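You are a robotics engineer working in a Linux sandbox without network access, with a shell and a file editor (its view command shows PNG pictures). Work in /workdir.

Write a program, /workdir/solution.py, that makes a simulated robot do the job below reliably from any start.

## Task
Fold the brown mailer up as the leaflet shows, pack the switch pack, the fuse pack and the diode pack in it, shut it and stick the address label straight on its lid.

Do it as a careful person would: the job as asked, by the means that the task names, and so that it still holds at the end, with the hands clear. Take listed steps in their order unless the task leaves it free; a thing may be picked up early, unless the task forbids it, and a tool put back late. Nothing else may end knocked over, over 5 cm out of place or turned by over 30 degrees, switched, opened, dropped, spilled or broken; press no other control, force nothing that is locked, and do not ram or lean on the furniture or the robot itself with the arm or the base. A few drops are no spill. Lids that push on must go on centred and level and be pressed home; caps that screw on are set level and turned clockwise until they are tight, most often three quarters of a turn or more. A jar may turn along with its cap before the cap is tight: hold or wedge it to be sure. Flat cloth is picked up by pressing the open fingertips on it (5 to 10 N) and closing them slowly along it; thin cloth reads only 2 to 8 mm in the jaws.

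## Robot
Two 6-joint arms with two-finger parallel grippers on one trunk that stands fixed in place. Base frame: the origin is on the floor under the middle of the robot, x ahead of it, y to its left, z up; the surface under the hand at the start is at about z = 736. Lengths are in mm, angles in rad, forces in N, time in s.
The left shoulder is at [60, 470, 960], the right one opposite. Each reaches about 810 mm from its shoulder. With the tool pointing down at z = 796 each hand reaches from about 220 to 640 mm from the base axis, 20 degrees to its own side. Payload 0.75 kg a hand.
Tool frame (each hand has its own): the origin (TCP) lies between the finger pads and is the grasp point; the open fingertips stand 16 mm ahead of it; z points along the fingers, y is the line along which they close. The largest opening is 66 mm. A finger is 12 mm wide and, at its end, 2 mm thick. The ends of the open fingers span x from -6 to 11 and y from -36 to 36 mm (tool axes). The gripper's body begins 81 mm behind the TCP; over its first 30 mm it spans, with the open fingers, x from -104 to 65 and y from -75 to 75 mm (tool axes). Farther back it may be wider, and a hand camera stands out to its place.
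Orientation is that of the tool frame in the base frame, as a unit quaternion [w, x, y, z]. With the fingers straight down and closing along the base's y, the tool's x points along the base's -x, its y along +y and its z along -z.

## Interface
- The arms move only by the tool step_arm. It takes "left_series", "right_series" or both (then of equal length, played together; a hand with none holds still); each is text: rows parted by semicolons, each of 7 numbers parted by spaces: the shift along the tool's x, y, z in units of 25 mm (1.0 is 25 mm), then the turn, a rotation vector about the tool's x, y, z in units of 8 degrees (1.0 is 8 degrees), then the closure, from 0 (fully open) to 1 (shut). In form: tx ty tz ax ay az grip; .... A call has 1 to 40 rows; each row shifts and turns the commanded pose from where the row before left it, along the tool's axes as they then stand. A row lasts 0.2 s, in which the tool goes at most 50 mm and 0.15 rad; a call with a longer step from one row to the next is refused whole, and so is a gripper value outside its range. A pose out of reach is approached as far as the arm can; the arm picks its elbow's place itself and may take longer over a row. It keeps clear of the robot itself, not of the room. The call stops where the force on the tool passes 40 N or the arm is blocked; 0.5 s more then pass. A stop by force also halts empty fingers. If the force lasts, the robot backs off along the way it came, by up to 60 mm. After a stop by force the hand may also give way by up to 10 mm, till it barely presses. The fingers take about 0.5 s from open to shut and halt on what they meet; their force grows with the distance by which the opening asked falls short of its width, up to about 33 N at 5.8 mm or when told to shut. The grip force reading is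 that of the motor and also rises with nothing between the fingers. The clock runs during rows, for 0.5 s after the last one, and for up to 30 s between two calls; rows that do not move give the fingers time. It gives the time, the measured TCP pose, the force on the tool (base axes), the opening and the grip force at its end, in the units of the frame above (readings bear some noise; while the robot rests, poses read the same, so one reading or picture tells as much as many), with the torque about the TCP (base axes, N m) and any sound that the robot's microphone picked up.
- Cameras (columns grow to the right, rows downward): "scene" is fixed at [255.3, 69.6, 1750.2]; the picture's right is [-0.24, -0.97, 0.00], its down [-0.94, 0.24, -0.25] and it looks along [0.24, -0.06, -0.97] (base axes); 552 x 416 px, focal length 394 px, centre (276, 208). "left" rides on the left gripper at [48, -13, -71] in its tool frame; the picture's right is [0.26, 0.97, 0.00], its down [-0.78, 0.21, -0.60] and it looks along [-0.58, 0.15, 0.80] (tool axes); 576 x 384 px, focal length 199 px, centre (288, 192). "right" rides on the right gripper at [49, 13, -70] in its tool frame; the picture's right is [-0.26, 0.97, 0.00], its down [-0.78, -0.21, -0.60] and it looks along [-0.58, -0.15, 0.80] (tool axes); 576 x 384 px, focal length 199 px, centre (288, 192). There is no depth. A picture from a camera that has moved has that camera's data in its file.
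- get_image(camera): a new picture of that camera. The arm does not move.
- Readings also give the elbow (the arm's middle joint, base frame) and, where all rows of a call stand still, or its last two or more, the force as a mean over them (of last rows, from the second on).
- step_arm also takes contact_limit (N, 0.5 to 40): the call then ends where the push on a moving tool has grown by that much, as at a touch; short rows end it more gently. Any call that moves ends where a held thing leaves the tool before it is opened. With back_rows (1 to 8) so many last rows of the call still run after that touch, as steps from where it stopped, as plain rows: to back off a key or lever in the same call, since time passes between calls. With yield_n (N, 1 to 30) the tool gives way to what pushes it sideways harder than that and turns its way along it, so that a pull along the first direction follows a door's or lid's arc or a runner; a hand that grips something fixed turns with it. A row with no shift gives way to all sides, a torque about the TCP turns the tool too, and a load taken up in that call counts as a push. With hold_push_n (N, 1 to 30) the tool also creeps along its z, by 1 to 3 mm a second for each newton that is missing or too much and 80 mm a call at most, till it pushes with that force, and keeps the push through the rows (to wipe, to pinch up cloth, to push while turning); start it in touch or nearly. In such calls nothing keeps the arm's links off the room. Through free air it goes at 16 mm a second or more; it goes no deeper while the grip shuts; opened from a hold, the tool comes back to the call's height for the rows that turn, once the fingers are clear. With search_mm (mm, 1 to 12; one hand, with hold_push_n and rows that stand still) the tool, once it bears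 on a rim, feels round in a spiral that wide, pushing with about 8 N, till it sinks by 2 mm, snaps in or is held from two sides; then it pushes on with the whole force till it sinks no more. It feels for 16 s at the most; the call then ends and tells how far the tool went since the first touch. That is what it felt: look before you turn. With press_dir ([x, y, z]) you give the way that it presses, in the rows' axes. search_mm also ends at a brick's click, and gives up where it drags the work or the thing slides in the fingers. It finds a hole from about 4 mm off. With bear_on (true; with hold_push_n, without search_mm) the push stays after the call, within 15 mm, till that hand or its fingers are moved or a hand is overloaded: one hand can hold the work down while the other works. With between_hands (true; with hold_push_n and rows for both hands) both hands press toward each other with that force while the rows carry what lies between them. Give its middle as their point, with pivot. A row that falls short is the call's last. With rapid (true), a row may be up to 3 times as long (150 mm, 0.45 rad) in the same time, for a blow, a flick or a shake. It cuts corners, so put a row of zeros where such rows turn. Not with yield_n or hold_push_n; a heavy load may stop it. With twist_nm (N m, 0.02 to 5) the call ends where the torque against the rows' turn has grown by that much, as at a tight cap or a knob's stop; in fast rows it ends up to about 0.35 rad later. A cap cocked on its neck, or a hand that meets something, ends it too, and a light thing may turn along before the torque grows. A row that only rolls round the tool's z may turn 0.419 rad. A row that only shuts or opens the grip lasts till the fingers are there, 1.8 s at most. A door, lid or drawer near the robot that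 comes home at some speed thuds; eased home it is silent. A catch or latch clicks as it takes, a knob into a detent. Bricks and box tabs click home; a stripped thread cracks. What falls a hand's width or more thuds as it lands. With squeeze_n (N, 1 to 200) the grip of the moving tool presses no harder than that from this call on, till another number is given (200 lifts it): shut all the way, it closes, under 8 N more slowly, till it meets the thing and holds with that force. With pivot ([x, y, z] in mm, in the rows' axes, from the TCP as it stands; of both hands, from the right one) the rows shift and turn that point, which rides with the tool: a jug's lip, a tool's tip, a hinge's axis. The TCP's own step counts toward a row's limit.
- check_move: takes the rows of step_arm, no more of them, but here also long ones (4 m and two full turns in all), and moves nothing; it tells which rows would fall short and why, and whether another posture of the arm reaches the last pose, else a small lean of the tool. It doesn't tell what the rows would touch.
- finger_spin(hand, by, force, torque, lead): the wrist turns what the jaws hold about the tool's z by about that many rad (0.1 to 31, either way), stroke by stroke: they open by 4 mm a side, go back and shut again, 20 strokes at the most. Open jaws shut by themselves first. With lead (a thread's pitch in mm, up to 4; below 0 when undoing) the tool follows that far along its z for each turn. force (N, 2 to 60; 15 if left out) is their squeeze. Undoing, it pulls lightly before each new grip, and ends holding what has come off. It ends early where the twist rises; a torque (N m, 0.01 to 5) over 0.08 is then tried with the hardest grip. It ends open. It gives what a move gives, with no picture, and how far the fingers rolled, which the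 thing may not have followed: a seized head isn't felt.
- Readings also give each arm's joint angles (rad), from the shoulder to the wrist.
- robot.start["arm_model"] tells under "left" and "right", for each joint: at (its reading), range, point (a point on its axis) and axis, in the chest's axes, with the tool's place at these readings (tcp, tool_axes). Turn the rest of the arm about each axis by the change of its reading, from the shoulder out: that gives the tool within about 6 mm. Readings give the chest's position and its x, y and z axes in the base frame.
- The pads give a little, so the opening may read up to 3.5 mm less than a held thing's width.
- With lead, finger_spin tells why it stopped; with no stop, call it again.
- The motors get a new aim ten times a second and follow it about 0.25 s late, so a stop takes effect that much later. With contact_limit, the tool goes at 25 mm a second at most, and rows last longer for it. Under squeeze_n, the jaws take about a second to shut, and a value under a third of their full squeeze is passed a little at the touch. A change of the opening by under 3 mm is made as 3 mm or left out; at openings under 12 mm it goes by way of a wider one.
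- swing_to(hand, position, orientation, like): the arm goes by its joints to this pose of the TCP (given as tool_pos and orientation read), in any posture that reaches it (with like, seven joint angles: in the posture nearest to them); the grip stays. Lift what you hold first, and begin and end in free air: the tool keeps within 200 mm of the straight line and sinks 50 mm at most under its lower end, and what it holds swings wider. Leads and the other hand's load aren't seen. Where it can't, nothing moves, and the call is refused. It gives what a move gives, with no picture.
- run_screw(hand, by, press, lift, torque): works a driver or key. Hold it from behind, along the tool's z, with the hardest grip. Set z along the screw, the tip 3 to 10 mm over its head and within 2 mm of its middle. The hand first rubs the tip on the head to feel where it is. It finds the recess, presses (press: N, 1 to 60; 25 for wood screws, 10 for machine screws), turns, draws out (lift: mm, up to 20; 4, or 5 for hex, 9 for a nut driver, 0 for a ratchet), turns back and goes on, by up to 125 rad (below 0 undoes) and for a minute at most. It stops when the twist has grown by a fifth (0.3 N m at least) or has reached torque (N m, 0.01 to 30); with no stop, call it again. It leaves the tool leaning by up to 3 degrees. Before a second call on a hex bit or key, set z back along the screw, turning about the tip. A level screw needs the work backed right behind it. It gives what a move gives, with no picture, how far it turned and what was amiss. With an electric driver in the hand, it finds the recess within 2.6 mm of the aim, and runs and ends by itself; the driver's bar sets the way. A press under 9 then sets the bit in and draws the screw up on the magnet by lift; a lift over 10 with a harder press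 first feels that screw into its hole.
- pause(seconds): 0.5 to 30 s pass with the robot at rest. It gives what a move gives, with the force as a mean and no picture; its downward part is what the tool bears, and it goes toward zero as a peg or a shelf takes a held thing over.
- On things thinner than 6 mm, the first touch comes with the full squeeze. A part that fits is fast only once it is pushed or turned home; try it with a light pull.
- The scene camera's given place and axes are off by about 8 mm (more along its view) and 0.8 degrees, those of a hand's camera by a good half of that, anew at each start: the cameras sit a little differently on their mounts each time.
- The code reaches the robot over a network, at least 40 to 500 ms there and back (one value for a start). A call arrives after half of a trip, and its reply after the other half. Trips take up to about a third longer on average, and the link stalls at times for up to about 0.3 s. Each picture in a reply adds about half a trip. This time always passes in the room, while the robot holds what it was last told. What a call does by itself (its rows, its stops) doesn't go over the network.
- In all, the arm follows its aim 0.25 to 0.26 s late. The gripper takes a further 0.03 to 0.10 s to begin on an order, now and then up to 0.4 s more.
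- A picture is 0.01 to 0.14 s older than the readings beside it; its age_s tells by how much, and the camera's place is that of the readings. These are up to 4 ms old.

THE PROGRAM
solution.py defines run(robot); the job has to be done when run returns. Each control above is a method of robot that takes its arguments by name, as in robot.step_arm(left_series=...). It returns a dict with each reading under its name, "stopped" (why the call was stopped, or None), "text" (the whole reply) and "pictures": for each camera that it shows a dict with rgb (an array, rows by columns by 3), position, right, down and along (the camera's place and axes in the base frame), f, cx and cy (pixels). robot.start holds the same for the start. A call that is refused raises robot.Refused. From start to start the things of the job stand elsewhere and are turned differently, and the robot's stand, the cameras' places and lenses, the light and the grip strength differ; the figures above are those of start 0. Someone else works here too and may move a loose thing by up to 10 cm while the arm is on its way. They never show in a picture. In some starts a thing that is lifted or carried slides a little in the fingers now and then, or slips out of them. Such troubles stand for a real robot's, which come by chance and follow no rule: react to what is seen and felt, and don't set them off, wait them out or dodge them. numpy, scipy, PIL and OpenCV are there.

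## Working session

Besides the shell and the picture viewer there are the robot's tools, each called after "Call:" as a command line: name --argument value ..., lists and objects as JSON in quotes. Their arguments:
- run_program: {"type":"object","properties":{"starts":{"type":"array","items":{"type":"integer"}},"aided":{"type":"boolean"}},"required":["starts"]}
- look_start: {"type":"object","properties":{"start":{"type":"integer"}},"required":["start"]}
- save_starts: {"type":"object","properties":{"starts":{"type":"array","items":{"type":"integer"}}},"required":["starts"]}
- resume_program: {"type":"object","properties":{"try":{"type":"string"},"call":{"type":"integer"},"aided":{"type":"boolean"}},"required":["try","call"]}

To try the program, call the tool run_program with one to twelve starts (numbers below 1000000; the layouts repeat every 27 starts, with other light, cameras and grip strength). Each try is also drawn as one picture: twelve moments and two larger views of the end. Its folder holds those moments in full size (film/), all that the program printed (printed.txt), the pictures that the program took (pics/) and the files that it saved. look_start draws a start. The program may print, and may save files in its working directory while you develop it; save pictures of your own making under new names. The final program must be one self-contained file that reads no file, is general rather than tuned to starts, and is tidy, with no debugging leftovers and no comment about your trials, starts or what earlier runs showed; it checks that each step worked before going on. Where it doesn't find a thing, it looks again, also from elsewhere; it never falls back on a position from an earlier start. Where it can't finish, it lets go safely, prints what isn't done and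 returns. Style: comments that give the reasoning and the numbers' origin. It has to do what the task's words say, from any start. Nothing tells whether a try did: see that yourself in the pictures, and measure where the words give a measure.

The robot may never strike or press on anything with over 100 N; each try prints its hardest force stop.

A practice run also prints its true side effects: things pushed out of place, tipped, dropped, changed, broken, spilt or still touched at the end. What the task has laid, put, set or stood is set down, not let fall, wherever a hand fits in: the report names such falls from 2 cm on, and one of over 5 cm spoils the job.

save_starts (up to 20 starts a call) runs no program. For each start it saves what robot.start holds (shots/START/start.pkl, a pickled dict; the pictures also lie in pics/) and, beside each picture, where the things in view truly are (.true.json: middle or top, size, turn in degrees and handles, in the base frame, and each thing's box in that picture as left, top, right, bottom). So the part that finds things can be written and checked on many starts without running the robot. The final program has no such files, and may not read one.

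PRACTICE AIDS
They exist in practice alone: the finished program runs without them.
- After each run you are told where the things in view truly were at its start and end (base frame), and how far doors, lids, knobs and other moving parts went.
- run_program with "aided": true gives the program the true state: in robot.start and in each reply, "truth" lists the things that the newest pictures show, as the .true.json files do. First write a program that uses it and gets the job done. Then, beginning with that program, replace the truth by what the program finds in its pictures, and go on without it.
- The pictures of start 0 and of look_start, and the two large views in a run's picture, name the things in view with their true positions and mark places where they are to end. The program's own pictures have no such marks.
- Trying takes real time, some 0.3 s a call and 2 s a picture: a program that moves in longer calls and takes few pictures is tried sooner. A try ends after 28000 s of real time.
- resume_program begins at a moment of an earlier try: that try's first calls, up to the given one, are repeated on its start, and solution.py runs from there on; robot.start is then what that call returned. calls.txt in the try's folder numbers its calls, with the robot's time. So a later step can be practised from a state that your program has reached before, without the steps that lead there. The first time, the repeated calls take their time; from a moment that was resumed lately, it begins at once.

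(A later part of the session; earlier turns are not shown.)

```bash
cd /workdir && cat src/20_mailer.py; grep -n "def bearing_down" -A22 src/55_strokes.py; grep -n "def rolling" -A40 src/55_strokes.py
```

```text
# ---------------------------------------------------------------------------
# The mailer
# ---------------------------------------------------------------------------
# Its frame lies on the table under the middle of the bottom, with x along the
# long side and y toward the lid.  The outlines are the die-cut shape of the
# flat blank in that frame.  Hinges lie halfway up the card, and their angles
# count from flat (0) toward the finished box (90).

CARD = 3.0
MID = CARD / 2
BOX_HEIGHT = 65.0
SIDES, ENDS = {'right': 1, 'left': -1}, {'back': 1, 'front': -1}


def opposite(side):
    return 'left' if side == 'right' else 'right'


def side_panels(side):
    return [f'{side} {part}' for part in ('outer wall', 'wall top', 'inner wall')]


def ears_of(side):
    return [f'{side} {end} ear' for end in ENDS]


def held_by(side):
    """The hinges that stand square once this side is home."""
    return [*side_panels(side), *ears_of(side), 'back wall', 'front wall']


Panel = namedtuple('Panel', 'parent hinge outward outline')


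def mirrored(half):
    return half + [(-x, y) for x, y in half[::-1] if x]


def die_cut():
    panels = {}

    def add(name, parent, hinge, outward, outline, flip=(1, 1)):
        outline = np.array(outline, float) * flip
        if cv2.contourArea(outline.astype(np.float32), True) < 0:
            outline = outline[::-1]
        panels[name] = Panel(parent, np.r_[np.multiply(hinge, flip), MID],
                             np.r_[np.multiply(outward, flip), 0.0], outline)

    # The bottom's angle is how far the mailer is tipped up about its back edge.
    add('bottom', None, (0, 51.5), (0, -1), mirrored([(83.2, -51.5), (83.2, 51.5)]))
    add('front wall', 'bottom', (0, -51.5), (0, -1),
        mirrored([(0, -103.3), (7.5, -106.2), (11.3, -114.3), (80, -114.3), (80, -51.5)]))
    add('back wall', 'bottom', (0, 51.5), (0, 1), mirrored([(80, 51.5), (80, 114.5)]))
    add('lid', 'back wall', (0, 114.5), (0, 1), mirrored([(72.3, 114.5), (72.3, 213.8)]))
    add('tuck', 'lid', (0, 213.8), (0, 1),
        mirrored([(67.5, 213.8), (67.5, 251), (64.9, 261), (57.5, 268.3), (47.5, 271)]))
    for side, sx in SIDES.items():
        for end, sy in ENDS.items():
            add(f'{side} {end} ear', f'{end} wall', (80, 83), (1, 0),
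                [(80, 54.8), (124.5, 54.8), (127.5, 58), (127.5, 96.5), (102.5, 111.2), (80, 112.5)], (sx, sy))
        add(f'{side} outer wall', 'bottom', (83.2, 0), (1, 0),
            [(83.2, -53), (146.4, -53), (146.4, 53), (83.2, 53)], (sx, 1))
        add(f'{side} wall top', f'{side} outer wall', (146.4, 0), (1, 0),
            [(146.4, -49.5), (153, -49.5), (153, 49.5), (146.4, 49.5)], (sx, 1))
        add(f'{side} inner wall', f'{side} wall top', (153, 0), (1, 0),
            [(153, -49), (215, -46), (215, 46), (153, 49)], (sx, 1))
        add(f'{side} wing', 'lid', (72.3, 163), (1, 0),
            [(72.3, 116.9), (88, 121.3), (98, 127), (112.3, 140.6), (125.9, 159.4), (125.9, 188.9),
             (72.3, 208.3)], (sx, 1))
    return panels


PANELS = die_cut()
NAMES = list(PANELS)


def hinge_axis(name):
    return np.cross(PANELS[name].outward, Z)


def carried_by(name):
    """The panel and all that hang on it."""
    return [name] + [n for child in NAMES if PANELS[child].parent == name for n in carried_by(child)]


def edge_samples(spacing=4.0):
    """Points along every panel's outline: their panel, place and outward normal."""
    rows = []
    for index, panel in enumerate(PANELS.values()):
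        for a, b in zip(panel.outline, np.roll(panel.outline, -1, 0)):
            count = int(norm(b - a) / spacing)
            along = unit(b - a)
            rows += [[index, *(a + (b - a) * (k + 1) / (count + 1)), MID, along[1], -along[0], 0]
                     for k in range(count)]
    rows = np.array(rows)
    return rows[:, 0].astype(int), rows[:, 1:4], rows[:, 4:]


def panel_chart(scale=2, reach=280):
    """A function that tells which panel a point of the flat blank is on (-1: none)."""
    chart = np.zeros((2 * reach * scale,) * 2, np.uint8)
    for index, panel in enumerate(PANELS.values()):
        cv2.fillPoly(chart, [np.rint((panel.outline + reach) * scale).astype(np.int32)], index + 1)

    def lookup(points):
        cell = np.clip(np.rint((points[..., :2] + reach) * scale), 0, len(chart) - 1).astype(int)
        return chart[cell[..., 1], cell[..., 0]].astype(int) - 1
    return lookup


def hull_sides(outline):
    """The outward normals of a convex hull's sides, and a point on each."""
    hull = cv2.convexHull(outline.astype(np.float32))[:, 0]
    hull = np.c_[hull, np.zeros(len(hull))]
    return unit(np.cross(np.roll(hull, -1, 0) - hull, Z)), hull


EDGE_PANEL, EDGE_POINT, EDGE_NORMAL = edge_samples()
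panel_at = panel_chart()
# The hinge that an edge lies on (-1: none).  It bears the name of the later of its two panels.
EDGE_HINGE = np.array([max(own, beyond) if beyond >= 0 else -1
                       for own, beyond in zip(EDGE_PANEL, panel_at(EDGE_POINT + 0.8 * EDGE_NORMAL))])
PANEL_SIDES = {name: hull_sides(panel.outline) for name, panel in PANELS.items()}


class Mailer:
    """Where the mailer lies and how far each of its hinges is bent."""

    def __init__(self, pose=np.eye(4), angles=None):
        self.pose = pose
        self.angles = {**dict.fromkeys(NAMES, 0.0), **(angles or {})}
        self.frame = {None: pose}
        for name, panel in PANELS.items():
            self.frame[name] = self.frame[panel.parent] @ turn(hinge_axis(name), self.angles[name], panel.hinge)
        self.frames = np.array([self.frame[name] for name in NAMES])

    def at(self, pose):
        return Mailer(pose, self.angles)

    def bent(self, angles):
        return Mailer(self.pose, {**self.angles, **dict(angles)})

    def slope(self, name):
        """The sum of the hinges' angles from the bottom out to this panel."""
        return self.angles[name] + self.slope(PANELS[name].parent) if name else 0.0

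    def locked(self, side):
        """Whether this side's wall is rolled in all the way."""
        return self.slope(f'{side} inner wall') > 255

    @property
    def shut(self):
        return self.slope('lid') > 176

    def corners(self, name):
        outline = PANELS[name].outline
        return apply(self.frame[name], np.c_[outline, np.full(len(outline), MID)])

    def cast(self, eye, points):
        """For rays from the eye through the points: the first panel hit (-1: none)
        and how far behind the point that is."""
        back = inverse(self.frames)
        start = apply(back, eye)[:, None]
        ray = (points - eye) @ self.frames[:, :3, :3]
        share = (MID - start[..., 2]) / np.where(abs(ray[..., 2]) < 1e-9, 1e-9, ray[..., 2])
        hit = panel_at(start + share[..., None] * ray) == np.arange(len(NAMES))[:, None]
        share = np.where(hit & (share > 0), share, np.inf)
        first = share.min(0)
        return np.where(first < np.inf, share.argmin(0), -1), (first - 1) * norm(points - eye)

    def distance(self, points, names=NAMES):
        """From each point to the nearest of these panels; it comes out a little short off their corners."""
        flat = np.ascontiguousarray(points.reshape(-1, 3).T, np.float32)
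        nearest = np.full(flat.shape[1], np.inf, np.float32)
        for name in names:
            normals, corners = PANEL_SIDES[name]
            normals = rotate(self.frame[name], np.vstack([Z, normals]))
            offsets = dot(normals, apply(self.frame[name], np.vstack([MID * Z, corners])))
            beyond = np.float32(normals) @ flat - np.float32(offsets)[:, None]
            nearest = np.minimum(nearest, np.maximum(abs(beyond[0]) - MID, 0) ** 2 + beyond[1:].max(0, initial=0) ** 2)
        return np.sqrt(nearest).reshape(points.shape[:-1])
100:def bearing_down(shape, name, force):
101-    """The shut fingers lie across the hinge at the top of this panel and press it down."""
102-    def keys_for(shape, ways):
103-        tool = touching(ways.axes, 1, 0, apply(shape.frame[name], ways.spot) + (MID + 10 * FINGER_TAPER) * Z, -Z) @ shift(10 * Z)
104-        on = Key(tool, 0, shape, speed=12, push=-force * Z, wait=1.0)
105-        return [backed_off(on, 20, 25), backed_off(on, 0, 7), on._replace(push=on.push / 2), on, backed_off(on, 0, 7), backed_off(on, 20, 25)]
106-
107-    azimuths = heading(PANELS[name].outward) + np.arange(-45, 46, 15)
108-    return Stroke(shape, all_ways(spots_on(name, 0, (-15, 0, 15), MID), azimuths, (14, 22, 30), UPPER_ROLLS), keys_for)
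109-
110-
111-def rocking(shape, name, spots, goal, force):
112-    """The shut fingertips press a panel down, at one of these spots of the blank, until the goal is reached."""
113-    def keys_for(shape, ways):
114-        arc = [Key(touching(ways.axes, 1, 0, apply(bent.frame[name], ways.spot), -Z), 0, bent, speed=40)
115-               for bent in on_the_way(shape, [goal])]
116-        home = arc[-1]._replace(push=-force * Z, wait=1.5)
117-        return [backed_off(arc[0], 30, 25), backed_off(arc[0], 0, 10), *arc, home, backed_off(home, 0, 8), backed_off(home, 30, 25)]
118-
119-    return Stroke(shape, all_ways(spots, ALL_ROUND[::2], (43, 54, 68, 80), UPPER_ROLLS), keys_for)
120-
121-
122-def flap_length(name):
221:def rolling(shape, names, along, stages):
222-    """Take the corner of a flap that is bent to an L between the fingers.  The lower finger slips under its
223-    foot while the mailer is tipped and sets that upright; then the hand swings over the top and shuts.
224-    Last it tilts inward, which shears the inner wall down and its tab into the slot.
225-    A stage gives the hinges' angles, the hand's pitch, how far the finger reaches past the corner, and the opening."""
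226-    foot = names[0]
227-    outward, axis = PANELS[foot].outward, hinge_axis(foot)
228-    sandwich = [*names, *(n for n in NAMES if n.endswith('ear'))]
229-
230-    def keys_for(shape, ways):
231-        def key(angles, pitch, depth, gap, **more):
232-            bent = shape.bent(dict(zip(names, angles)))
233-            point = apply(bent.frame[foot], ways.spot - depth * (outward + max(-cosd(pitch), 0) * Z))
234-            return Key(placed(turn(axis, pitch) @ ways.axes, fingertip(ways.finger, gap), point), gap, bent, sandwich, **more)
235-
236-        arc = [key(*stage, speed=60 if stage[1] < 90 else 14) for stage in stages]
237-        # The hand comes in level and wide open, so that the upper finger meets the flap from outside and far from the corner.
238-        near = arc[0]._replace(tool=shift(72 * outward) @ arc[0].tool, shape=shape)
239-        if arc[0].shape.angles[foot] == 0:
240-            # Tipping lifts a flat side most near the front.
241-            near, arc[0] = (k._replace(tool=shift(9 * Z - (ways.spot + 22) * Y) @ k.tool, shape=tipped(k.shape)) for k in (near, arc[0]))
242-        angles, _, depth, gap = stages[-1]
243-        if sum(angles) < 270:
244-            return [backed_off(near, 15, 10), near, *arc, backed_off(arc[-1], 45, 0)]
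245-        shut, tilted = (key(angles, pitch, depth, gap, speed=14, wait=1.0)._replace(gap=0.0) for pitch in (87, 100))
246-        off = arc[-1]._replace(gap=30.0, speed=60)
247-        return [backed_off(near, 15, 10), near, *arc, shut, *2 * [tilted, tilted._replace(gap=30.0, wait=0.6)], off, backed_off(off, 85, 0)]
248-
249-    return Stroke(shape, astride(foot, spots_on(foot, flap_length(foot), along), range(-36, 37, 4)), keys_for)
250-
251-
252-def doubling(shape, name, ways, goals, dwell):
253-    """Fold a flap over toward its parent, from the side of the fold: one finger pushes it round through these goals,
254-    the other stays just behind the parent.  follow is how far the hand turns."""
255-    base = PANELS[name].parent
256-
257-    def keys_for(shape, ways):
258-        def key(bent):
259-            left = goals[-1][name] - bent.angles[name]
260-            frame = bent.frame[base] @ turn(hinge_axis(name), -np.clip(0.6 * left - 6, 0, ways.follow))
261-            axes, across = frame @ ways.axes, frame[:, :3, 2]
```

```bash
cd /workdir/dev && python3 tr4.py 155_start188 288 363; cd ..; for r in 143 145 155; do ./w.sh $r 'side in\|side home' ; done 2>/dev/null | cut -c1-170 | head -120
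```

```text
289 M0,4,1/0/0 l 191,3,63 e-2,-2,0 f-3,-4,5 w59 r -141,86,146 e-2,1,0 f-1,5,1 w32
290 M0,4,1/0/0 l 191,3,63 e-2,-2,0 f-2,-4,4 w59 r -105,83,124 e-3,3,0 f-3,6,6 w32
291 M0,4,1/0/0 l 191,3,63 e-2,-2,0 f-3,-4,4 w59 r -104,81,123 e-1,1,0 f-2,5,6 w32
292 M3,1,3/3/1 l 191,4,63 e-2,-2,0 f-2,-4,5 w59 r -104,54,124 e-1,1,-2 f0,6,6 w2 lid7 Lw-3
293 M3,1,3/3/1 l 191,4,63 e-2,-2,0 f-2,-2,4 w59 r -104,54,125 e-1,0,0 f0,6,9 w2
296 M7,4,3/1/1 l 194,3,63 e-1,-2,1 f-8,-7,-9 w59 r -99,60,122 e-1,0,0 f1,5,8 w2
297 M7,4,3/1/1 l 187,11,43 e2,-1,0 f9,5,7 w59 r -99,60,122 e-1,0,0 f0,5,8 w2
298 M7,4,3/1/1 l 184,11,44 e0,-1,0 f7,7,6 w59 r -99,60,122 e-1,0,0 f0,5,8 w2
299 M7,4,3/1/1 l 113,11,44 e1,-1,1 f12,4,7 w59 r -99,60,122 e-1,0,0 f0,6,9 w2 B84 Ro56 Rt105
300 M-1,3,1/-2/0 l 76,5,40 e-7,28,-54 f16,5,14 w15 r -100,59,123 e-3,-2,1 f-3,6,9 w2 B86 RBe90 RFe92 Ro90 Rt76 Ri93 Lw-0
301 M4,4,1/2/0 l 81,-25,99 e-1,-3,5 f3,3,-7 w30 r -99,60,122 e-2,-1,0 f0,4,8 w2 RFe89 Ri96 Lw-4
302 M4,4,1/2/0 l 81,-25,100 e-1,-3,5 f1,1,-7 w30 r -119,61,155 e-2,0,-1 f2,0,-9 w32 lid0 Lw-1
303 M4,4,1/2/0 l 81,-25,100 e-1,-3,5 f0,1,-7 w30 r -147,34,211 e-1,0,1 f0,-1,-7 w66 B83
304 M4,4,1/2/0 l 52,-39,209 e0,-1,3 f-16,-10,-1 w66 r -147,34,211 e-1,0,1 f0,-2,-7 w66
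308 M1,2,1/-0/0 l 81,-21,108 e-2,-2,4 f-13,-8,-5 w0
311 M-1,2,1/0/0 l 83,-20,105 e0,0,1 f-14,-9,-7 w0
312 M-1,2,1/0/0 l 71,-6,75 e1,1,-1 f13,6,5 w0
313 M-1,2,1/0/0 l 70,-6,70 e0,1,1 f-3,-2,10 w0
314 M-1,2,1/0/0 l 71,-6,70 e0,1,0 f-8,-5,5 w0
315 M2,3,1/0/0 l 81,-21,104 e-2,-1,-1 f-14,-7,-7 w0
316 M2,3,1/0/0 l 81,-21,104 e-1,-1,-1 f-14,-8,-7 w0 r -67,-25,164 e-2,-1,-3 f-5,11,-1 w66
317 M2,3,1/0/0 l 81,-18,185 e1,0,-2 f1,-1,-6 w66 r -67,-25,164 e-2,-2,-3 f-5,12,0 w66
321 M1,3,1/0/0
323 M3,3,1/0/0 r -78,-10,155 e-2,2,-3 f-4,10,1 w66
324 M3,3,1/0/0 l 94,-30,187 e3,-1,1 f17,9,-1 w66 r -78,-10,155 e-2,2,-3 f-4,10,0 w66
328 M2,3,1/0/0 l 83,-21,104 e0,-2,-1 f-4,-2,3 w0
331 M1,4,1/0/0 l 83,-22,103 e0,-2,-1 f5,4,4 w0
332 M1,4,1/0/0 l 71,-7,75 e1,0,-1 f13,5,6 w0
333 M1,4,1/0/0 l 71,-8,70 e0,-1,0 f-1,-2,11 w0
334 M1,4,1/0/0 l 71,-8,70 e0,-1,0 f-4,-4,8 w0
335 M2,3,1/0/0 l 81,-22,106 e-1,-2,2 f-13,-7,-7 w0
336 M2,3,1/0/0 l 81,-22,107 e-1,-3,2 f-14,-8,-7 w0 r -60,-40,221 e-1,-2,-2 f-4,11,-1 w66
337 M2,3,1/0/0 l 57,-63,164 e0,-1,3 f1,0,-6 w66 r -60,-40,221 e-1,-2,-2 f-4,11,0 w66
341 M2,3,1/0/0 l 54,-52,89 e1,0,1 f17,5,1 w33 r -151,81,57 e-2,-2,2 f0,-2,4 w0
342 M2,3,1/0/0 l 54,-52,87 e0,0,-1 f20,6,0 w33 r -151,81,57 e-2,-2,2 f0,-4,5 w0
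346 M1,8,1/1/0 l 55,-53,86 e1,-1,-2 f18,7,0 w33 r -152,83,58 e-2,-2,2 f0,-3,3 w0
347 M1,8,1/1/0 l 46,-51,43 e1,0,-1 f18,5,3 w33 r -152,83,58 e-2,-2,2 f0,-2,4 w0
348 M1,5,1/1/0 l 44,-48,44 e-1,3,0 f-20,-6,8 w2 r -152,83,58 e-2,-2,2 f-2,-3,4 w0 F89
349 M1,5,1/1/0 l 44,-48,44 e-1,3,0 f-18,-5,9 w2 r -152,83,58 e-2,-2,2 f0,-3,4 w0
352 M1,3,1/1/0 l 45,-51,44 e-1,3,0 f-17,-5,9 w2 r -151,82,56 e-2,-1,1 f-3,-3,-4 w0
353 M1,3,1/1/0 l 45,-51,44 e-1,3,0 f-17,-4,8 w2 r -121,66,17 e-3,3,0 f-1,6,7 w0
354 M1,3,1/1/0 l 45,-51,44 e-1,3,0 f-17,-5,8 w2 r -119,64,17 e-1,1,0 f-4,5,7 w0 LBe2
355 M1,3,1/1/0 l 45,-51,44 e-1,3,0 f-18,-5,8 w2 r -118,49,19 e-1,3,0 f1,9,7 w0 LBe23
356 M1,3,1/1/0 l 45,-51,44 e-1,3,0 f-16,-4,8 w2 r -47,22,23 e71,10,-25 f0,-8,-9 w0 Ri83 LBe142
357 M1,3,1/-0/0 l 45,-51,44 e-1,3,0 f-17,-4,8 w2 r -117,9,54 e1,-2,6 f1,0,-8 w0 Ro87 Rt76 Ri55 LBe84
358 M2,14,1/4/0 l 49,-52,91 e-1,-2,3 f2,1,-7 w32 r -117,9,54 e0,-2,6 f1,1,-7 w0 F82 Rt74
359 M2,14,1/4/0 l -55,-75,211 e-1,0,-2 f26,13,-4 w66 r -117,9,54 e0,-2,6 f1,0,-8 w0
360 M2,14,1/4/0 l -55,-75,211 e-1,0,-2 f27,13,-5 w66 r -166,-26,109 e-3,0,-2 f2,10,4 w66
143:109 (353,-82)/102 L@[146,-4,0] az-12 r270 R@[-102,177,2] az168 r90 344 roll R side in @348 ERR356[B+14] click361 ERR368[RBe-11 RFe-13] > F88 B88 Ro90 Rt86 Ri93
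143:109 (350,-76)/105 R@[-146,20,0] az-152 r90 L@[35,-94,2] az-65 r90 434 roll L side in @438 click450 ERR457[LBe+16] > LFe89 Lo90 Lt86 Li93
143:111 (342,-56)/89 L@[146,-20,0] az-4 r270 R@[-102,167,2] az142 r90 318 roll R side in @322 ERR329[B+14] click334 ERR340[RBe+8] > F88 B83 RBe89 RFe89 Ro90 Ri99
143:111 (339,-51)/93 R@[-146,20,0] az-152 r90 L@[35,-94,2] az-65 r90 407 roll L side in @411 click424 > LFe89 Lo90 Lt88 Li92
143:113 (353,-80)/91 L@[146,-24,0] az-0 r270 R@[-102,177,2] az155 r90 379 roll R side in @383 ERR390[B+14] click394 > F88 B85 Ro90 Rt88 Ri92
143:113 (357,-77)/92 R@[-146,20,0] az-152 r90 L@[35,-94,2] az-65 r90 469 roll L side in @473 click486 ERR493[LBe+11 LFe+11] > Lo90 Lt86 Li94
143:114 (497,-180)/-59 R@[146,-8,0] az-24 r90 L@[-102,177,2] az130 r270 410 roll R side in t @423 ERR430[B+15] click434 ERR441[RBe-18] > F88 B88 RBe89 RFe89 Ro90 Ri96
143:114 (318,-199)/110 R@[-146,20,0] az-152 r90 L@[35,-94,2] az-53 r270 517 roll L side in @521 click534 > Lo90 Lt87 Li92
143:117 (317,-102)/109 L@[146,12,0] az-24 r270 R@[-102,177,2] az168 r90 410 roll R side in t @428 ERR435[B+14] click441 ERR447[RBe+11] > F88 B88 Ro90 Ri99
143:117 (318,-92)/111 R@[-146,24,0] az-152 r90 L@[35,-94,2] az-65 r90 519 roll L side in @523 click543 > LBe89 Lo90 Lt86 Li93
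143:118 (369,-37)/91 L@[146,-8,0] az-12 r270 R@[-102,177,2] az168 r90 361 roll R side in @365 ERR371[B+14] click377 > F88 B88 Ro90 Ri99
143:118 (371,-46)/92 R@[-146,24,0] az-152 r90 L@[35,-94,2] az-65 r90 449 roll L side in @453 click466 ERR473[LFe+11] > Lo90 Lt86 Li93
143:120 (298,-97)/99 L@[146,8,0] az-20 r270 R@[-102,177,2] az142 r90 395 roll R side in t @411 ERR417[B+12] click423 ERR430[RBe-9 RFe+8] > F88 B85 RBe89 Ro90 Ri95
143:120 (293,-94)/101 R@[-146,20,0] az-152 r90 L@[35,-94,2] az-65 r90 498 roll L side in @502 click514 > Lo90 Lt88 Li92
143:121 (392,-40)/94 L@[146,-20,0] az-4 r270 R@[-102,177,2] az168 r90 364 roll R side in @369 ERR375[B+14] click379 ERR386[RBe+13] > F88 B83 Ro90 Rt86 Ri93
143:121 (394,-34)/96 R@[-146,16,0] az-156 r90 L@[35,-94,2] az-65 r90 457 roll L side in @461 click474 ERR481[LBe-8] > LFe89 Lo90 Lt86 Li93
143:122 (338,-61)/100 L@[146,12,0] az-24 r270 R@[-102,177,2] az168 r90 412 roll R side in t @427 ERR433[B+15] click437 > F88 B88 Ro90 Rt85 Ri94
143:122 (339,-50)/104 R@[-146,20,0] az-152 r90 L@[35,-94,2] az-65 r90 515 roll L side in @519 click534 ERR541[LFe+15] > LFe89 Lo90 Lt88 Li91
143:124 (340,-79)/99 L@[146,-4,0] az-12 r270 R@[-102,167,2] az168 r90 364 roll R side in t @380 ERR387[B+13] click391 ERR398[RBe+8 RFe+11 Ri+10] > F88 B88 RBe89 Ro90 Ri93
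143:124 (336,-73)/102 R@[-146,16,0] az-156 r90 L@[35,-94,2] az-65 r90 465 roll L side in @469 click481 ERR488[LFe+12 Li+17] > LFe89 Lo90 Lt88 Li91
143:126 (320,-4)/100 L@[146,12,0] az-24 r270 R@[-102,167,2] az142 r90 361 roll R side in t @376 ERR383[B+17] click390 ERR396[RBe+11] > F88 B88 RBe89 RFe89 Ro90 Ri99
143:126 (326,-0)/102 R@[-146,24,0] az-152 r90 L@[35,-94,2] az-65 r90 469 roll L side in @473 click493 ERR500[LFe+11] > Lo90 Lt87 Li92
145:135 (387,-11)/92 L@[146,-8,0] az-12 r270 R@[-102,177,2] az168 r90 544 roll R side in @548 ERR554[B+13] click559 > F88 B88 Ro90 Rt86 Ri94
145:135 (388,-8)/96 R@[-146,-4,0] az-168 r90 L@[35,-94,2] az-65 r90 634 roll L side in @638 click651 ERR658[LBe+8 LFe+10] > Lo90 Lt88 Li92
145:137 (365,-76)/88 L@[146,-28,0] az4 r270 R@[-102,177,2] az155 r90 353 roll R side in @357 ERR364[B+13] click369 ERR375[RBe+16] > F88 B87 RFe89 Ro90 Ri97
145:137 (361,-72)/89 R@[-146,20,0] az-152 r90 L@[35,-94,2] az-65 r90 444 roll L side in @448 click465 > Lo90 Lt86 Li94
145:139 (506,-7)/-63 R@[146,4,0] az-32 r90 L@[-102,177,2] az142 r270 403 roll R side in @407 ERR413[B+13] click418 > F88 B84 RBe89 Ro90 Rt84 Ri95
145:139 (443,-17)/111 R@[-146,-28,0] az176 r90 L@[35,-94,2] az-65 r90 503 roll L side in t t @529 click541 ERR548[Li-59] > LFe89 Lo90 Lt88 Li92
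145:139 (447,-14)/111 R@[-153,15,2] az-165 el30 r180 555 press L side home @558 ERR568[LBe+21] > Lt95 Li84
145:139 (446,-15)/111 R@[-153,15,2] az-165 el30 r180 575 press L side home @578 >
145:142 (320,20)/100 L@[146,12,0] az-24 r270 R@[-102,177,2] az142 r90 346 roll R side in t @359 ERR367[B+14] click371 > F88 B88 Ro90 Ri96
145:142 (319,28)/101 R@[-146,8,0] az-160 r90 L@[35,-94,2] az-65 r90 447 roll L side in @451 click466 ERR473[LBe-10] > Lo90 Lt87 Li92
145:143 (319,-102)/110 L@[146,12,0] az-24 r270 R@[-102,177,2] az168 r90 346 roll R side in t @361 ERR367[B+13] click373 ERR379[RBe+11] > F88 B88 RBe89 RFe89 Ro90 Ri98
145:143 (315,-95)/109 R@[-146,20,0] az-152 r90 L@[35,-94,2] az-65 r90 449 roll L side in @453 click467 > LBe89 LFe89 Lo90 Lt88 Li91
145:150 (320,3)/99 L@[146,12,0] az-24 r270 R@[-102,167,2] az142 r90 480 roll R side in t @493 ERR499[B+17] click503 > F88 B88 RBe89 Ro90 Ri95
145:150 (316,12)/102 R@[-146,-4,0] az-168 r90 L@[35,-94,2] az-65 r90 582 roll L side in @586 click600 ERR607[LBe+11 LFe+13 Li-13] > Rt93 Ri86 LBe89 Lo90 Lt88 Li91
145:152 (323,-19)/110 L@[146,12,0] az-28 r270 R@[-102,177,2] az168 r90 340 roll R side in t t @365 ERR372[B+15] click378 > F88 B88 RBe89 Ro90 Ri98
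145:152 (323,-15)/110 R@[-146,16,0] az-156 r90 L@[35,-94,2] az-65 r90 451 roll L side in @455 click467 ERR474[LBe+13 LFe+13] > Lo90 Lt88 Li92
145:154 (320,-103)/100 L@[146,-4,0] az-12 r270 R@[-102,177,2] az155 r90 550 roll R side in @554 ERR561[B+11] click568 ERR575[RBe+11 RFe+12] > F88 B87 RBe89 Ro90 Ri95
145:154 (318,-94)/101 R@[-146,24,0] az-152 r90 L@[35,-94,2] az-65 r90 651 roll L side in @655 click670 > Lo90 Lt86 Li93
145:155 (319,-21)/109 L@[146,20,0] az-28 r270 R@[-102,177,2] az168 r90 612 roll R side in t @626 ERR633[B+14] click637 left hand out of reach, approached as fa638 > F88 B
145:155 (321,-24)/110 L@[153,-15,2] az-45 el30 r180 649 press R side home @652 > Rt95 Ri84
145:155 (320,-24)/110 L@[153,-15,2] az-45 el30 r180 670 press R side home @673 ERR683[RBe+16 RFe+16] >
145:155 (298,0)/100 R@[-146,8,0] az-160 r90 L@[35,-94,2] az-65 r90 764 roll L side in @768 click785 ERR792[Li-10] > Lo90 Li94
145:156 (321,-20)/109 L@[146,12,0] az-24 r270 R@[-102,177,2] az168 r90 350 roll R side in t @365 ERR371[B+13] click375 ERR382[RBe-9] > F88 B88 RBe89 Ro90 Rt86 Ri93
145:156 (317,-11)/112 R@[-146,16,0] az-156 r90 L@[35,-94,2] az-65 r90 447 roll L side in @451 click463 > LFe89 Lo90 Lt87 Li92
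145:159 (352,-33)/92 L@[146,-20,0] az-4 r270 R@[-102,177,2] az155 r90 397 roll R side in @401 ERR407[B+15] click412 ERR419[RBe+13] > F88 B88 Ro90 Ri96
145:159 (354,-26)/94 R@[-146,24,0] az-152 r90 L@[35,-94,2] az-65 r90 485 roll L side in @489 click503 > Lo90 Lt86 Li94
145:160 (338,-78)/100 L@[146,-20,0] az-8 r270 R@[-102,177,2] az168 r90 461 roll R side in t t t @494 ERR500[B+12] click505 ERR512[RBe-11] > F88 B88 RFe89 Ro90 Rt86 Ri93
145:160 (342,-197)/110 R@[-146,-24,0] az180 r90 L@[35,-94,2] az-53 r270 577 roll L side in t @591 click605 > Lo90 Lt89 Li90
155:165 (318,-23)/111 L@[146,12,0] az-24 r270 R@[-102,177,2] az168 r90 369 roll R side in t @384 ERR390[B+16] click395 > F88 B88 RBe89 Ro90 Ri96
155:165 (316,-14)/115 R@[-146,-4,0] az-168 r90 L@[35,-94,2] az-65 r90 471 roll L side in @475 click487 ERR494[LFe+11] > LFe89 Lo90 Lt88 Li91
155:167 (322,-3)/110 L@[146,12,0] az-24 r270 R@[-102,177,2] az168 r90 358 roll R side in t t @386 ERR392[B+13] click397 ERR404[RBe+8] > F88 B88 Ro90 Ri96
155:167 (322,-1)/110 R@[-146,16,0] az-156 r90 L@[35,-94,2] az-65 r90 474 roll L side in @478 click490 ERR497[LBe+13] > LFe89 Lo90 Lt87 Li92
155:171 (382,-347)/-60 R@[146,28,0] az-36 r270 L@[-102,177,2] az142 r270 436 roll R side in t @452 >
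155:171 (341,-20)/90 L@[146,-4,0] az-12 r270 R@[-102,167,2] az142 r90 463 roll R side in t t @487 ERR493[tip-19 B+16 d21/8] > RBe102 RFe100 Ro43 Rt115
155:171 (359,-21)/90 L@[146,12,0] az-20 r270 R@[-102,177,2] az155 r90 508 roll R side in t @526 ERR532[B+16] click536 > F88 B88 RFe89 Ro90 Ri96
155:171 (350,-12)/95 R@[-146,20,0] az-152 r90 L@[35,-94,2] az-65 r90 619 roll L side in @623 click637 ERR644[Li-10] > LBe89 Lo90 Lt86 Li93
155:172 (371,-36)/91 L@[146,-8,0] az-12 r270 R@[-102,177,2] az168 r90 346 roll R side in @350 ERR357[B+14] click361 > F88 B86 Ro90 Ri95
155:172 (371,-34)/94 R@[-146,24,0] az-152 r90 L@[35,-94,2] az-65 r90 440 roll L side in @444 click457 > LFe89 Lo90 Lt85 Li94
155:173 (341,0)/109 L@[146,12,0] az-24 r270 R@[-102,177,2] az168 r90 307 roll R side in t t @331 ERR337[B+13] click342 ERR349[RBe-10] > F88 B88 Ro90 Ri96
155:173 (340,4)/110 R@[-146,4,0] az-164 r90 L@[35,-94,2] az-65 r90 418 roll L side in @422 click435 > Lo90 Li97
155:175 (340,19)/90 L@[146,-12,0] az-8 r270 R@[-102,177,2] az155 r90 365 roll R side in t @378 ERR385[B+14] click390 > F88 B84 RBe89 Ro90 Ri97
155:175 (338,24)/93 R@[-146,16,0] az-156 r90 L@[35,-94,2] az-65 r90 465 roll L side in @469 click484 ERR491[LBe+8 LFe+8 Li-9] > Lo90 Li92
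155:178 (339,-61)/109 L@[146,8,0] az-20 r270 R@[-102,177,2] az168 r90 335 roll R side in t @350 ERR356[B+13] click361 ERR368[RBe+11 RFe-9] > F88 B88 Ro90 Ri96
155:178 (342,-55)/112 R@[-146,16,0] az-156 r90 L@[35,-94,2] az-65 r90 439 roll L side in @443 click455 ERR462[LFe+11] > LBe89 LFe89 Lo90 Lt87 Li93
155:182 (356,-66)/100 L@[146,-16,0] az-8 r270 R@[-102,177,2] az168 r90 591 roll R side in @595 ERR601[B+14] click606 > F88 B88 RBe89 Ro90 Ri96
155:182 (354,-61)/101 R@[-146,-24,0] az180 r90 L@[35,-94,2] az-65 r90 684 roll L side in @688 click705 > LFe90 Lo90 Lt89 Li90
155:184 (500,-54)/-53 R@[146,4,0] az-32 r90 L@[-102,177,2] az130 r270 389 roll R side in @393 ERR399[B+14] > B83 RFe88 Ro86 Rt68 Ri58
155:184 (497,-56)/-51 R@[146,4,0] az-32 r90 L@[-102,177,2] az130 r270 417 roll R side in @421 click432 > F88 Rt80 Ri99
155:184 (314,-18)/109 R@[-146,20,0] az-152 r90 L@[35,-94,2] az-65 r90 513 roll L side in @517 click530 > LFe89 Lo90 Lt86 Li93
155:185 (318,-59)/99 L@[146,-4,0] az-12 r270 R@[-102,177,2] az142 r90 438 roll R side in t @452 ERR459[B+14] click464 > F88 B84 Ro90 Ri95
155:185 (313,-56)/101 R@[-146,-4,0] az-168 r90 L@[35,-94,2] az-65 r90 538 roll L side in @542 click554 ERR561[LFe+11] > LBe89 Lo90 Lt90 Li90
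155:187 (337,-62)/100 L@[146,-16,0] az-8 r270 R@[-102,177,2] az168 r90 482 roll R side in t @499 ERR506[B+14] click513 > F88 B88 RBe89 Ro90 Rt85 Ri95
155:187 (281,-120)/89 R@[-146,20,0] az-152 r90 L@[35,-94,2] az-65 r90 608 roll L side in @612 click627 > Lo90 Lt89 Li91
155:188 (302,-94)/99 L@[146,12,0] az-24 r270 R@[-102,177,2] az155 r90 261 roll R side in t t @288 ERR295[B+12] > B83 RBe89 Ro89 Ri96
155:188 (304,-94)/104 L@[153,-15,2] az-45 el30 r180 307 press R side home @310 >
155:188 (304,-92)/103 L@[153,-15,2] az-45 el30 r180 327 press R side home @330 >
155:188 (312,-86)/101 R@[-146,24,0] az-152 r90 L@[35,-94,2] az-65 r90 437 roll L side in ERR441[F+9 B+14 RBe+16 Ro+43 Ri+65 LFe+11] @441 ERR452[B+15 RBe+17 Ro+44 Ri+65 LF
155:188 (311,-80)/102 R@[-146,28,0] az-152 r90 L@[35,-94,2] az-65 r90 476 roll L side in ERR480[F+8 B+13 RBe+16 Ro+44 Ri+65 LBe+17 LFe+17 Li-10] @480 ERR493[B+13 RBe+17 R
155:188 (307,-63)/103 R@[-146,28,0] az-152 r90 L@[35,-94,2] az-65 r90 514 roll L side in ERR518[F+8 B+10 RBe+15 Ro+47 Ri+63] @522 ERR531[B+10 RBe+15 Ro+47 Ri+62] ERR544[F
155:188 (308,-59)/102 R@[-146,20,0] az-156 r90 L@[35,-94,2] az-65 r90 551 roll L side in ERR555[F+8 B+10 RBe+14 Ro+47 Ri+62] @559 ERR569[B+9 RBe+14 Ro+48 Ri+62] click575 
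```

```bash
cd /workdir && cat src/65_handling.py; cat go.sh; cat dev/x_job.py
```

```text
# ---------------------------------------------------------------------------
# Handling the mailer
# ---------------------------------------------------------------------------

# Card grips the table about as hard as it is pressed on it, and a fingertip grips card a little better.
DRAGGING_FORCE = 13.0
NEAR = 14  # sliding is too rough to bring the mailer any nearer to a station


class Handler(Bench):
    def keys(self, part):
        """A part's keys in the room, for the mailer as it is known now."""
        pose = self.mailer.pose if part.anchor is None else part.anchor
        return [key._replace(tool=pose @ key.tool, push=rotate(pose, key.push))
                for key in part.stroke.single(part.way, self.shape)]

    def path(self, part, keys):
        path = Path(part.arm)
        for key in keys:
            path.line(key.tool, key.speed, fingertip(part.stroke.ways.finger[part.way], key.gap), key.gap, key.push)
            path.wait(key.wait)
        return path

    def approach(self, parts):
        """Bring the hands to their first keys.  Tells whether the mailer is still where it was."""
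        firsts = {part.arm: self.keys(part)[0] for part in parts}
        self.deploy({arm: (arm.solve(key.tool), key.gap) for arm, key in firsts.items()})
        before = self.mailer.pose
        self.look(*firsts)
        return Stations.apart(before, self.mailer.pose) < 12

    def engage(self, task, later=(), together=0):
        """Make ready for a task.  Gives the arms' parts."""
        for later in itertools.tee(later):
            parts = self.arrange(task, later, together)
            if self.approach(parts):
                return parts
        raise Setback('the mailer keeps moving')

    def arrange(self, task, later=(), together=0):
        """Slide the mailer, if need be, to where the task and later ones can be done."""
        room, arms = self.room, self.rig.arms
        goal, shunned, room.nudging = None, [], False
        for attempt in range(20):
            here = self.mailer.pose
            cost, parts = cast_task(room, arms, task, here)
            later, soon, tasks = itertools.tee(later, 3)
            if goal is None and cost < 7 and all(cast_task(room, arms, other, here)[0] < 7
                                                 for other in itertools.islice(soon, together)):
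                return parts
            stations = Stations(room, arms, self.mailer, shunned)
            arrived = goal is not None and Stations.apart(here, stations.poses[goal]) < NEAR
            if parts and (arrived or len(shunned) > 1 or attempt > 15):
                return parts
            if goal is None or arrived or stations.effort[goal] == np.inf:
                goal = stations.best_for(itertools.chain([task], tasks), self.random, 0 if parts else NEAR + 4)
            if parts and (goal is None or Stations.apart(here, stations.poses[goal]) < NEAR):
                return parts
            if goal is None and room.nudging:
                raise Setback('there is no place on the table where the arms can do this')
            if goal is None:
                room.nudging = True
            elif not self.slide(stations.track(goal)):
                goal, shunned = None, shunned + [stations.track(goal)[:3][-1]]
        raise Setback('the mailer does not get to where it can be worked on')

    def reach_in(self, *parts):
        """The first two keys of a stroke are free of the card, so the aim can be corrected there."""
        for k, within in enumerate((4.0, 2.0)):
            self.rig.move(*[self.path(part, [self.keys(part)[k]]).wait() for part in parts])
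            self.rig.settle(*[part.arm for part in parts], within=within)

    def take_hold(self, *parts):
        """Go as far as the third key.  The arms are stiff: if a push is to have the force meant,
        it has to be reckoned from the height at which the tip truly came to rest."""
        self.reach_in(*parts)
        self.rig.move(*[self.path(part, [self.keys(part)[2]]) for part in parts])
        pushing = [part.arm for part in parts if part.arm.push.any()]
        for arm in pushing:
            arm.trim[:3] = 0
        self.rig.move(*[Path(arm).by(Z * (apply(arm.tool(), TIP) - apply(arm.tool(arm.q), TIP))) for arm in pushing])

    def lift_off(self, *arms, gap=None):
        """Take the load off where the hands are, open them if a gap is given, and draw them back."""
        self.rig.move(*[Path(arm).through([arm.joints()], push=NO_PUSH).wait(gap=gap).wait(0.6 if gap else 0).by(8 * Z, 40)
                        .line(shift(25 * Z) @ arm.tool() @ shift(-20 * Z)) for arm in arms])

    def let_go(self, arm):
        """Note that a hand has opened from its load."""
        arm.load, self.rig.squeeze = None, FULL_SQUEEZE

    def slide(self, track):
        """Slide the mailer along the track as far as one hold allows.  Tells whether there was a hold."""
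        carry, parts, track = self.hold_for(track)
        if parts and self.approach(parts):
            carry(parts, np.concatenate([[self.mailer.pose], track[1:]]))
            self.look(*[part.arm for part in parts])
        return bool(parts)

    def hold_for(self, track):
        """The hold with which the mailer gets farthest: how it is used, its parts and its stretch of the track."""
        arms, shape = self.rig.arms, self.shape
        holds = [(self.tow, Task([stroke]), [arm], track) for stroke in handles(shape) for arm in arms[::-1]]
        spots, spread, middle = drag_spots(shape)
        if len(spots):
            both = Task([pressing(shape, spots, push=-DRAGGING_FORCE * Z)] * 2, no_nearer_than(spread))
            # One fingertip can shift the mailer but not turn it.
            one = Task([pressing(shape, [middle], push=-DRAGGING_FORCE * Z)])
            straight = np.r_[True, np.cumprod(abs(wrap(yaw_of(track[1:]) - yaw_of(track[1]))) < 5) > 0]
            holds += [(self.drag, both, arms, track)]
            holds += [(self.drag, one, [arm], pose_of(track[0, :3, :3], track[straight, :3, 3])) for arm in arms]
        holds = [hold for hold in holds if not any(arm.load for arm in hold[2])]
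        costs = [[holding_costs(self.room, *part, poses) for part in zip(users, task.strokes)] for _, task, users, poses in holds]
        for limit, least in ((5, min(len(track), 4)), (20, 2)):
            for count, ((carry, task, users, poses), cost) in itertools.product(range(len(track), least - 1, -1), zip(holds, costs)):
                if count <= len(poses) and Stations.apart(poses[0], poses[count - 1]) > 12:
                    cost, parts = pair_up(users, task, [c[count - 1] for c in cost], poses[:count][::-3])
                    if cost < limit:
                        return carry, parts, poses[:count]
        return None, None, track

    def drag(self, parts, track):
        """Drag the blank by the friction of fingertips, looking after every few steps whether it still follows."""
        self.take_hold(*parts)
        holds = {arm: inverse(track[0]) @ arm.tool(arm.q) for arm, *_ in parts}
        poses = Stations.in_steps(track, 10)
        for first in range(0, len(poses) - 1, 6):
            leg, paths = poses[first:first + 7], [Path(arm) for arm in holds]
            for path, hold in zip(paths, holds.values()):
                for q, ahead in zip(path.arm.solve(leg[1:] @ hold), unit(np.diff(apply(leg @ hold, TIP), axis=0))):
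                    path.through([q], push=DRAGGING_FORCE * (0.5 * ahead - Z))
            self.rig.move(*paths)
            self.mailer = self.mailer.at(leg[-1])
            self.look(*holds)
            if max(norm(apply(self.mailer.pose @ hold, TIP) - apply(arm.tool(), TIP)) for arm, hold in holds.items()) > 14:
                break
        self.lift_off(*holds)

    def tow(self, parts, track):
        """Take the mailer along by a flap.  That is lifted a little, so that the arm's sag does not press it on the table."""
        (part,), rig = parts, self.rig
        arm, keys = part.arm, self.keys(part)
        self.reach_in(part)
        tools = Stations.in_steps(track, 14) @ inverse(track[0]) @ keys[2].tool
        rig.move(self.path(part, keys[2:3]).by(4 * Z, 20).through(arm.solve(shift(4 * Z) @ tools)).by(-4 * Z, 20))
        self.mailer = self.mailer.at(track[-1])
        rig.move(self.path(part, self.keys(part)[3:]))

    def get_clear(self):
        """From wherever a setback has left the hands: let go of the card and park."""
        for attempt in range(4):
            try:
                for arm in self.rig.arms:
                    tip = apply(arm.tool(), TIP)
                    if attempt or self.mailer.distance(tip) < arm.gap / 2 + 25 or tip[2] < self.rig.table_z + 40:
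                        # Fingers that lie on the table have no room to open.
                        self.lift_off(arm, gap=None if arm.load or tip[2] < self.rig.table_z + 20 else max(arm.gap, 20))
                return self.park()
            except Setback as trouble:
                print(f'While getting clear: {trouble}.')
        raise GiveUp('the hands cannot get clear')

    def recover(self, outcome):
        """Get clear and look afresh, first from above and then from close by."""
        self.get_clear()
        if self.look() < 0:
            # The box looks much the same from behind, but no mishap turns it that far.
            _, found = search(self.rig.view(), self.mailer, 250, yaw_of(self.mailer.pose) + np.arange(-88, 89, 4))
            self.look(guesses=[self.mailer, found])
        self.inspect(outcome, thorough=True)

    def perform(self, parts, lift=0):
        """Make the first part's stroke while the other hand, if it has a part, holds the mailer."""
        worker, *holders = parts
        self.take_hold(*holders)
        holds = [self.keys(holder)[2] for holder in holders]
        for hold in holds:
            self.mailer = self.mailer.bent(hold.shape.angles)
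            self.look(worker.arm)
        if lift:
            self.rig.move(*[Path(holder.arm).wait(push=NO_PUSH).by(lift * Z, 40) for holder in holders])
        try:
            self.take_hold(worker)
        finally:
            if lift:  # let go while it is tipped, the mailer would fall on its back
                self.rig.move(*[Path(holder.arm).by(-lift * Z, 30).wait(0.4, push=hold.push) for holder, hold in zip(holders, holds)])
        keys = self.keys(worker)
        found = worker.arm.tool(worker.arm.q) @ inverse(keys[2].tool)
        *keys, last = (key._replace(tool=found @ key.tool) for key in keys[3:])
        # A fingertip may stick in a crease.  If the stroke ends by pressing, it holds the mailer down for the holder.
        stays = keys[-1].push.any()
        self.rig.move(self.path(worker, keys if stays else [*keys, last]))
        for holder in holders:
            self.lift_off(holder.arm, gap=holder.stroke.keys[0].gap)
        if stays:
            self.rig.move(self.path(worker, [last]))
#!/bin/bash
# go.sh tail state : build and dry-run
cd /workdir; [ -n "$2" ] && echo "${@:2}" > dev/resume.txt; python3 build.py dev/aid.py dev/$1.py && python3 dev/mock.py | tail -${N:-14} | cut -c1-200
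def main(robot):
    b=begin(robot,Job); b.work(); b.finish(); log('DONE',f'{time.time()-SPY.t0:.0f}s real')
```

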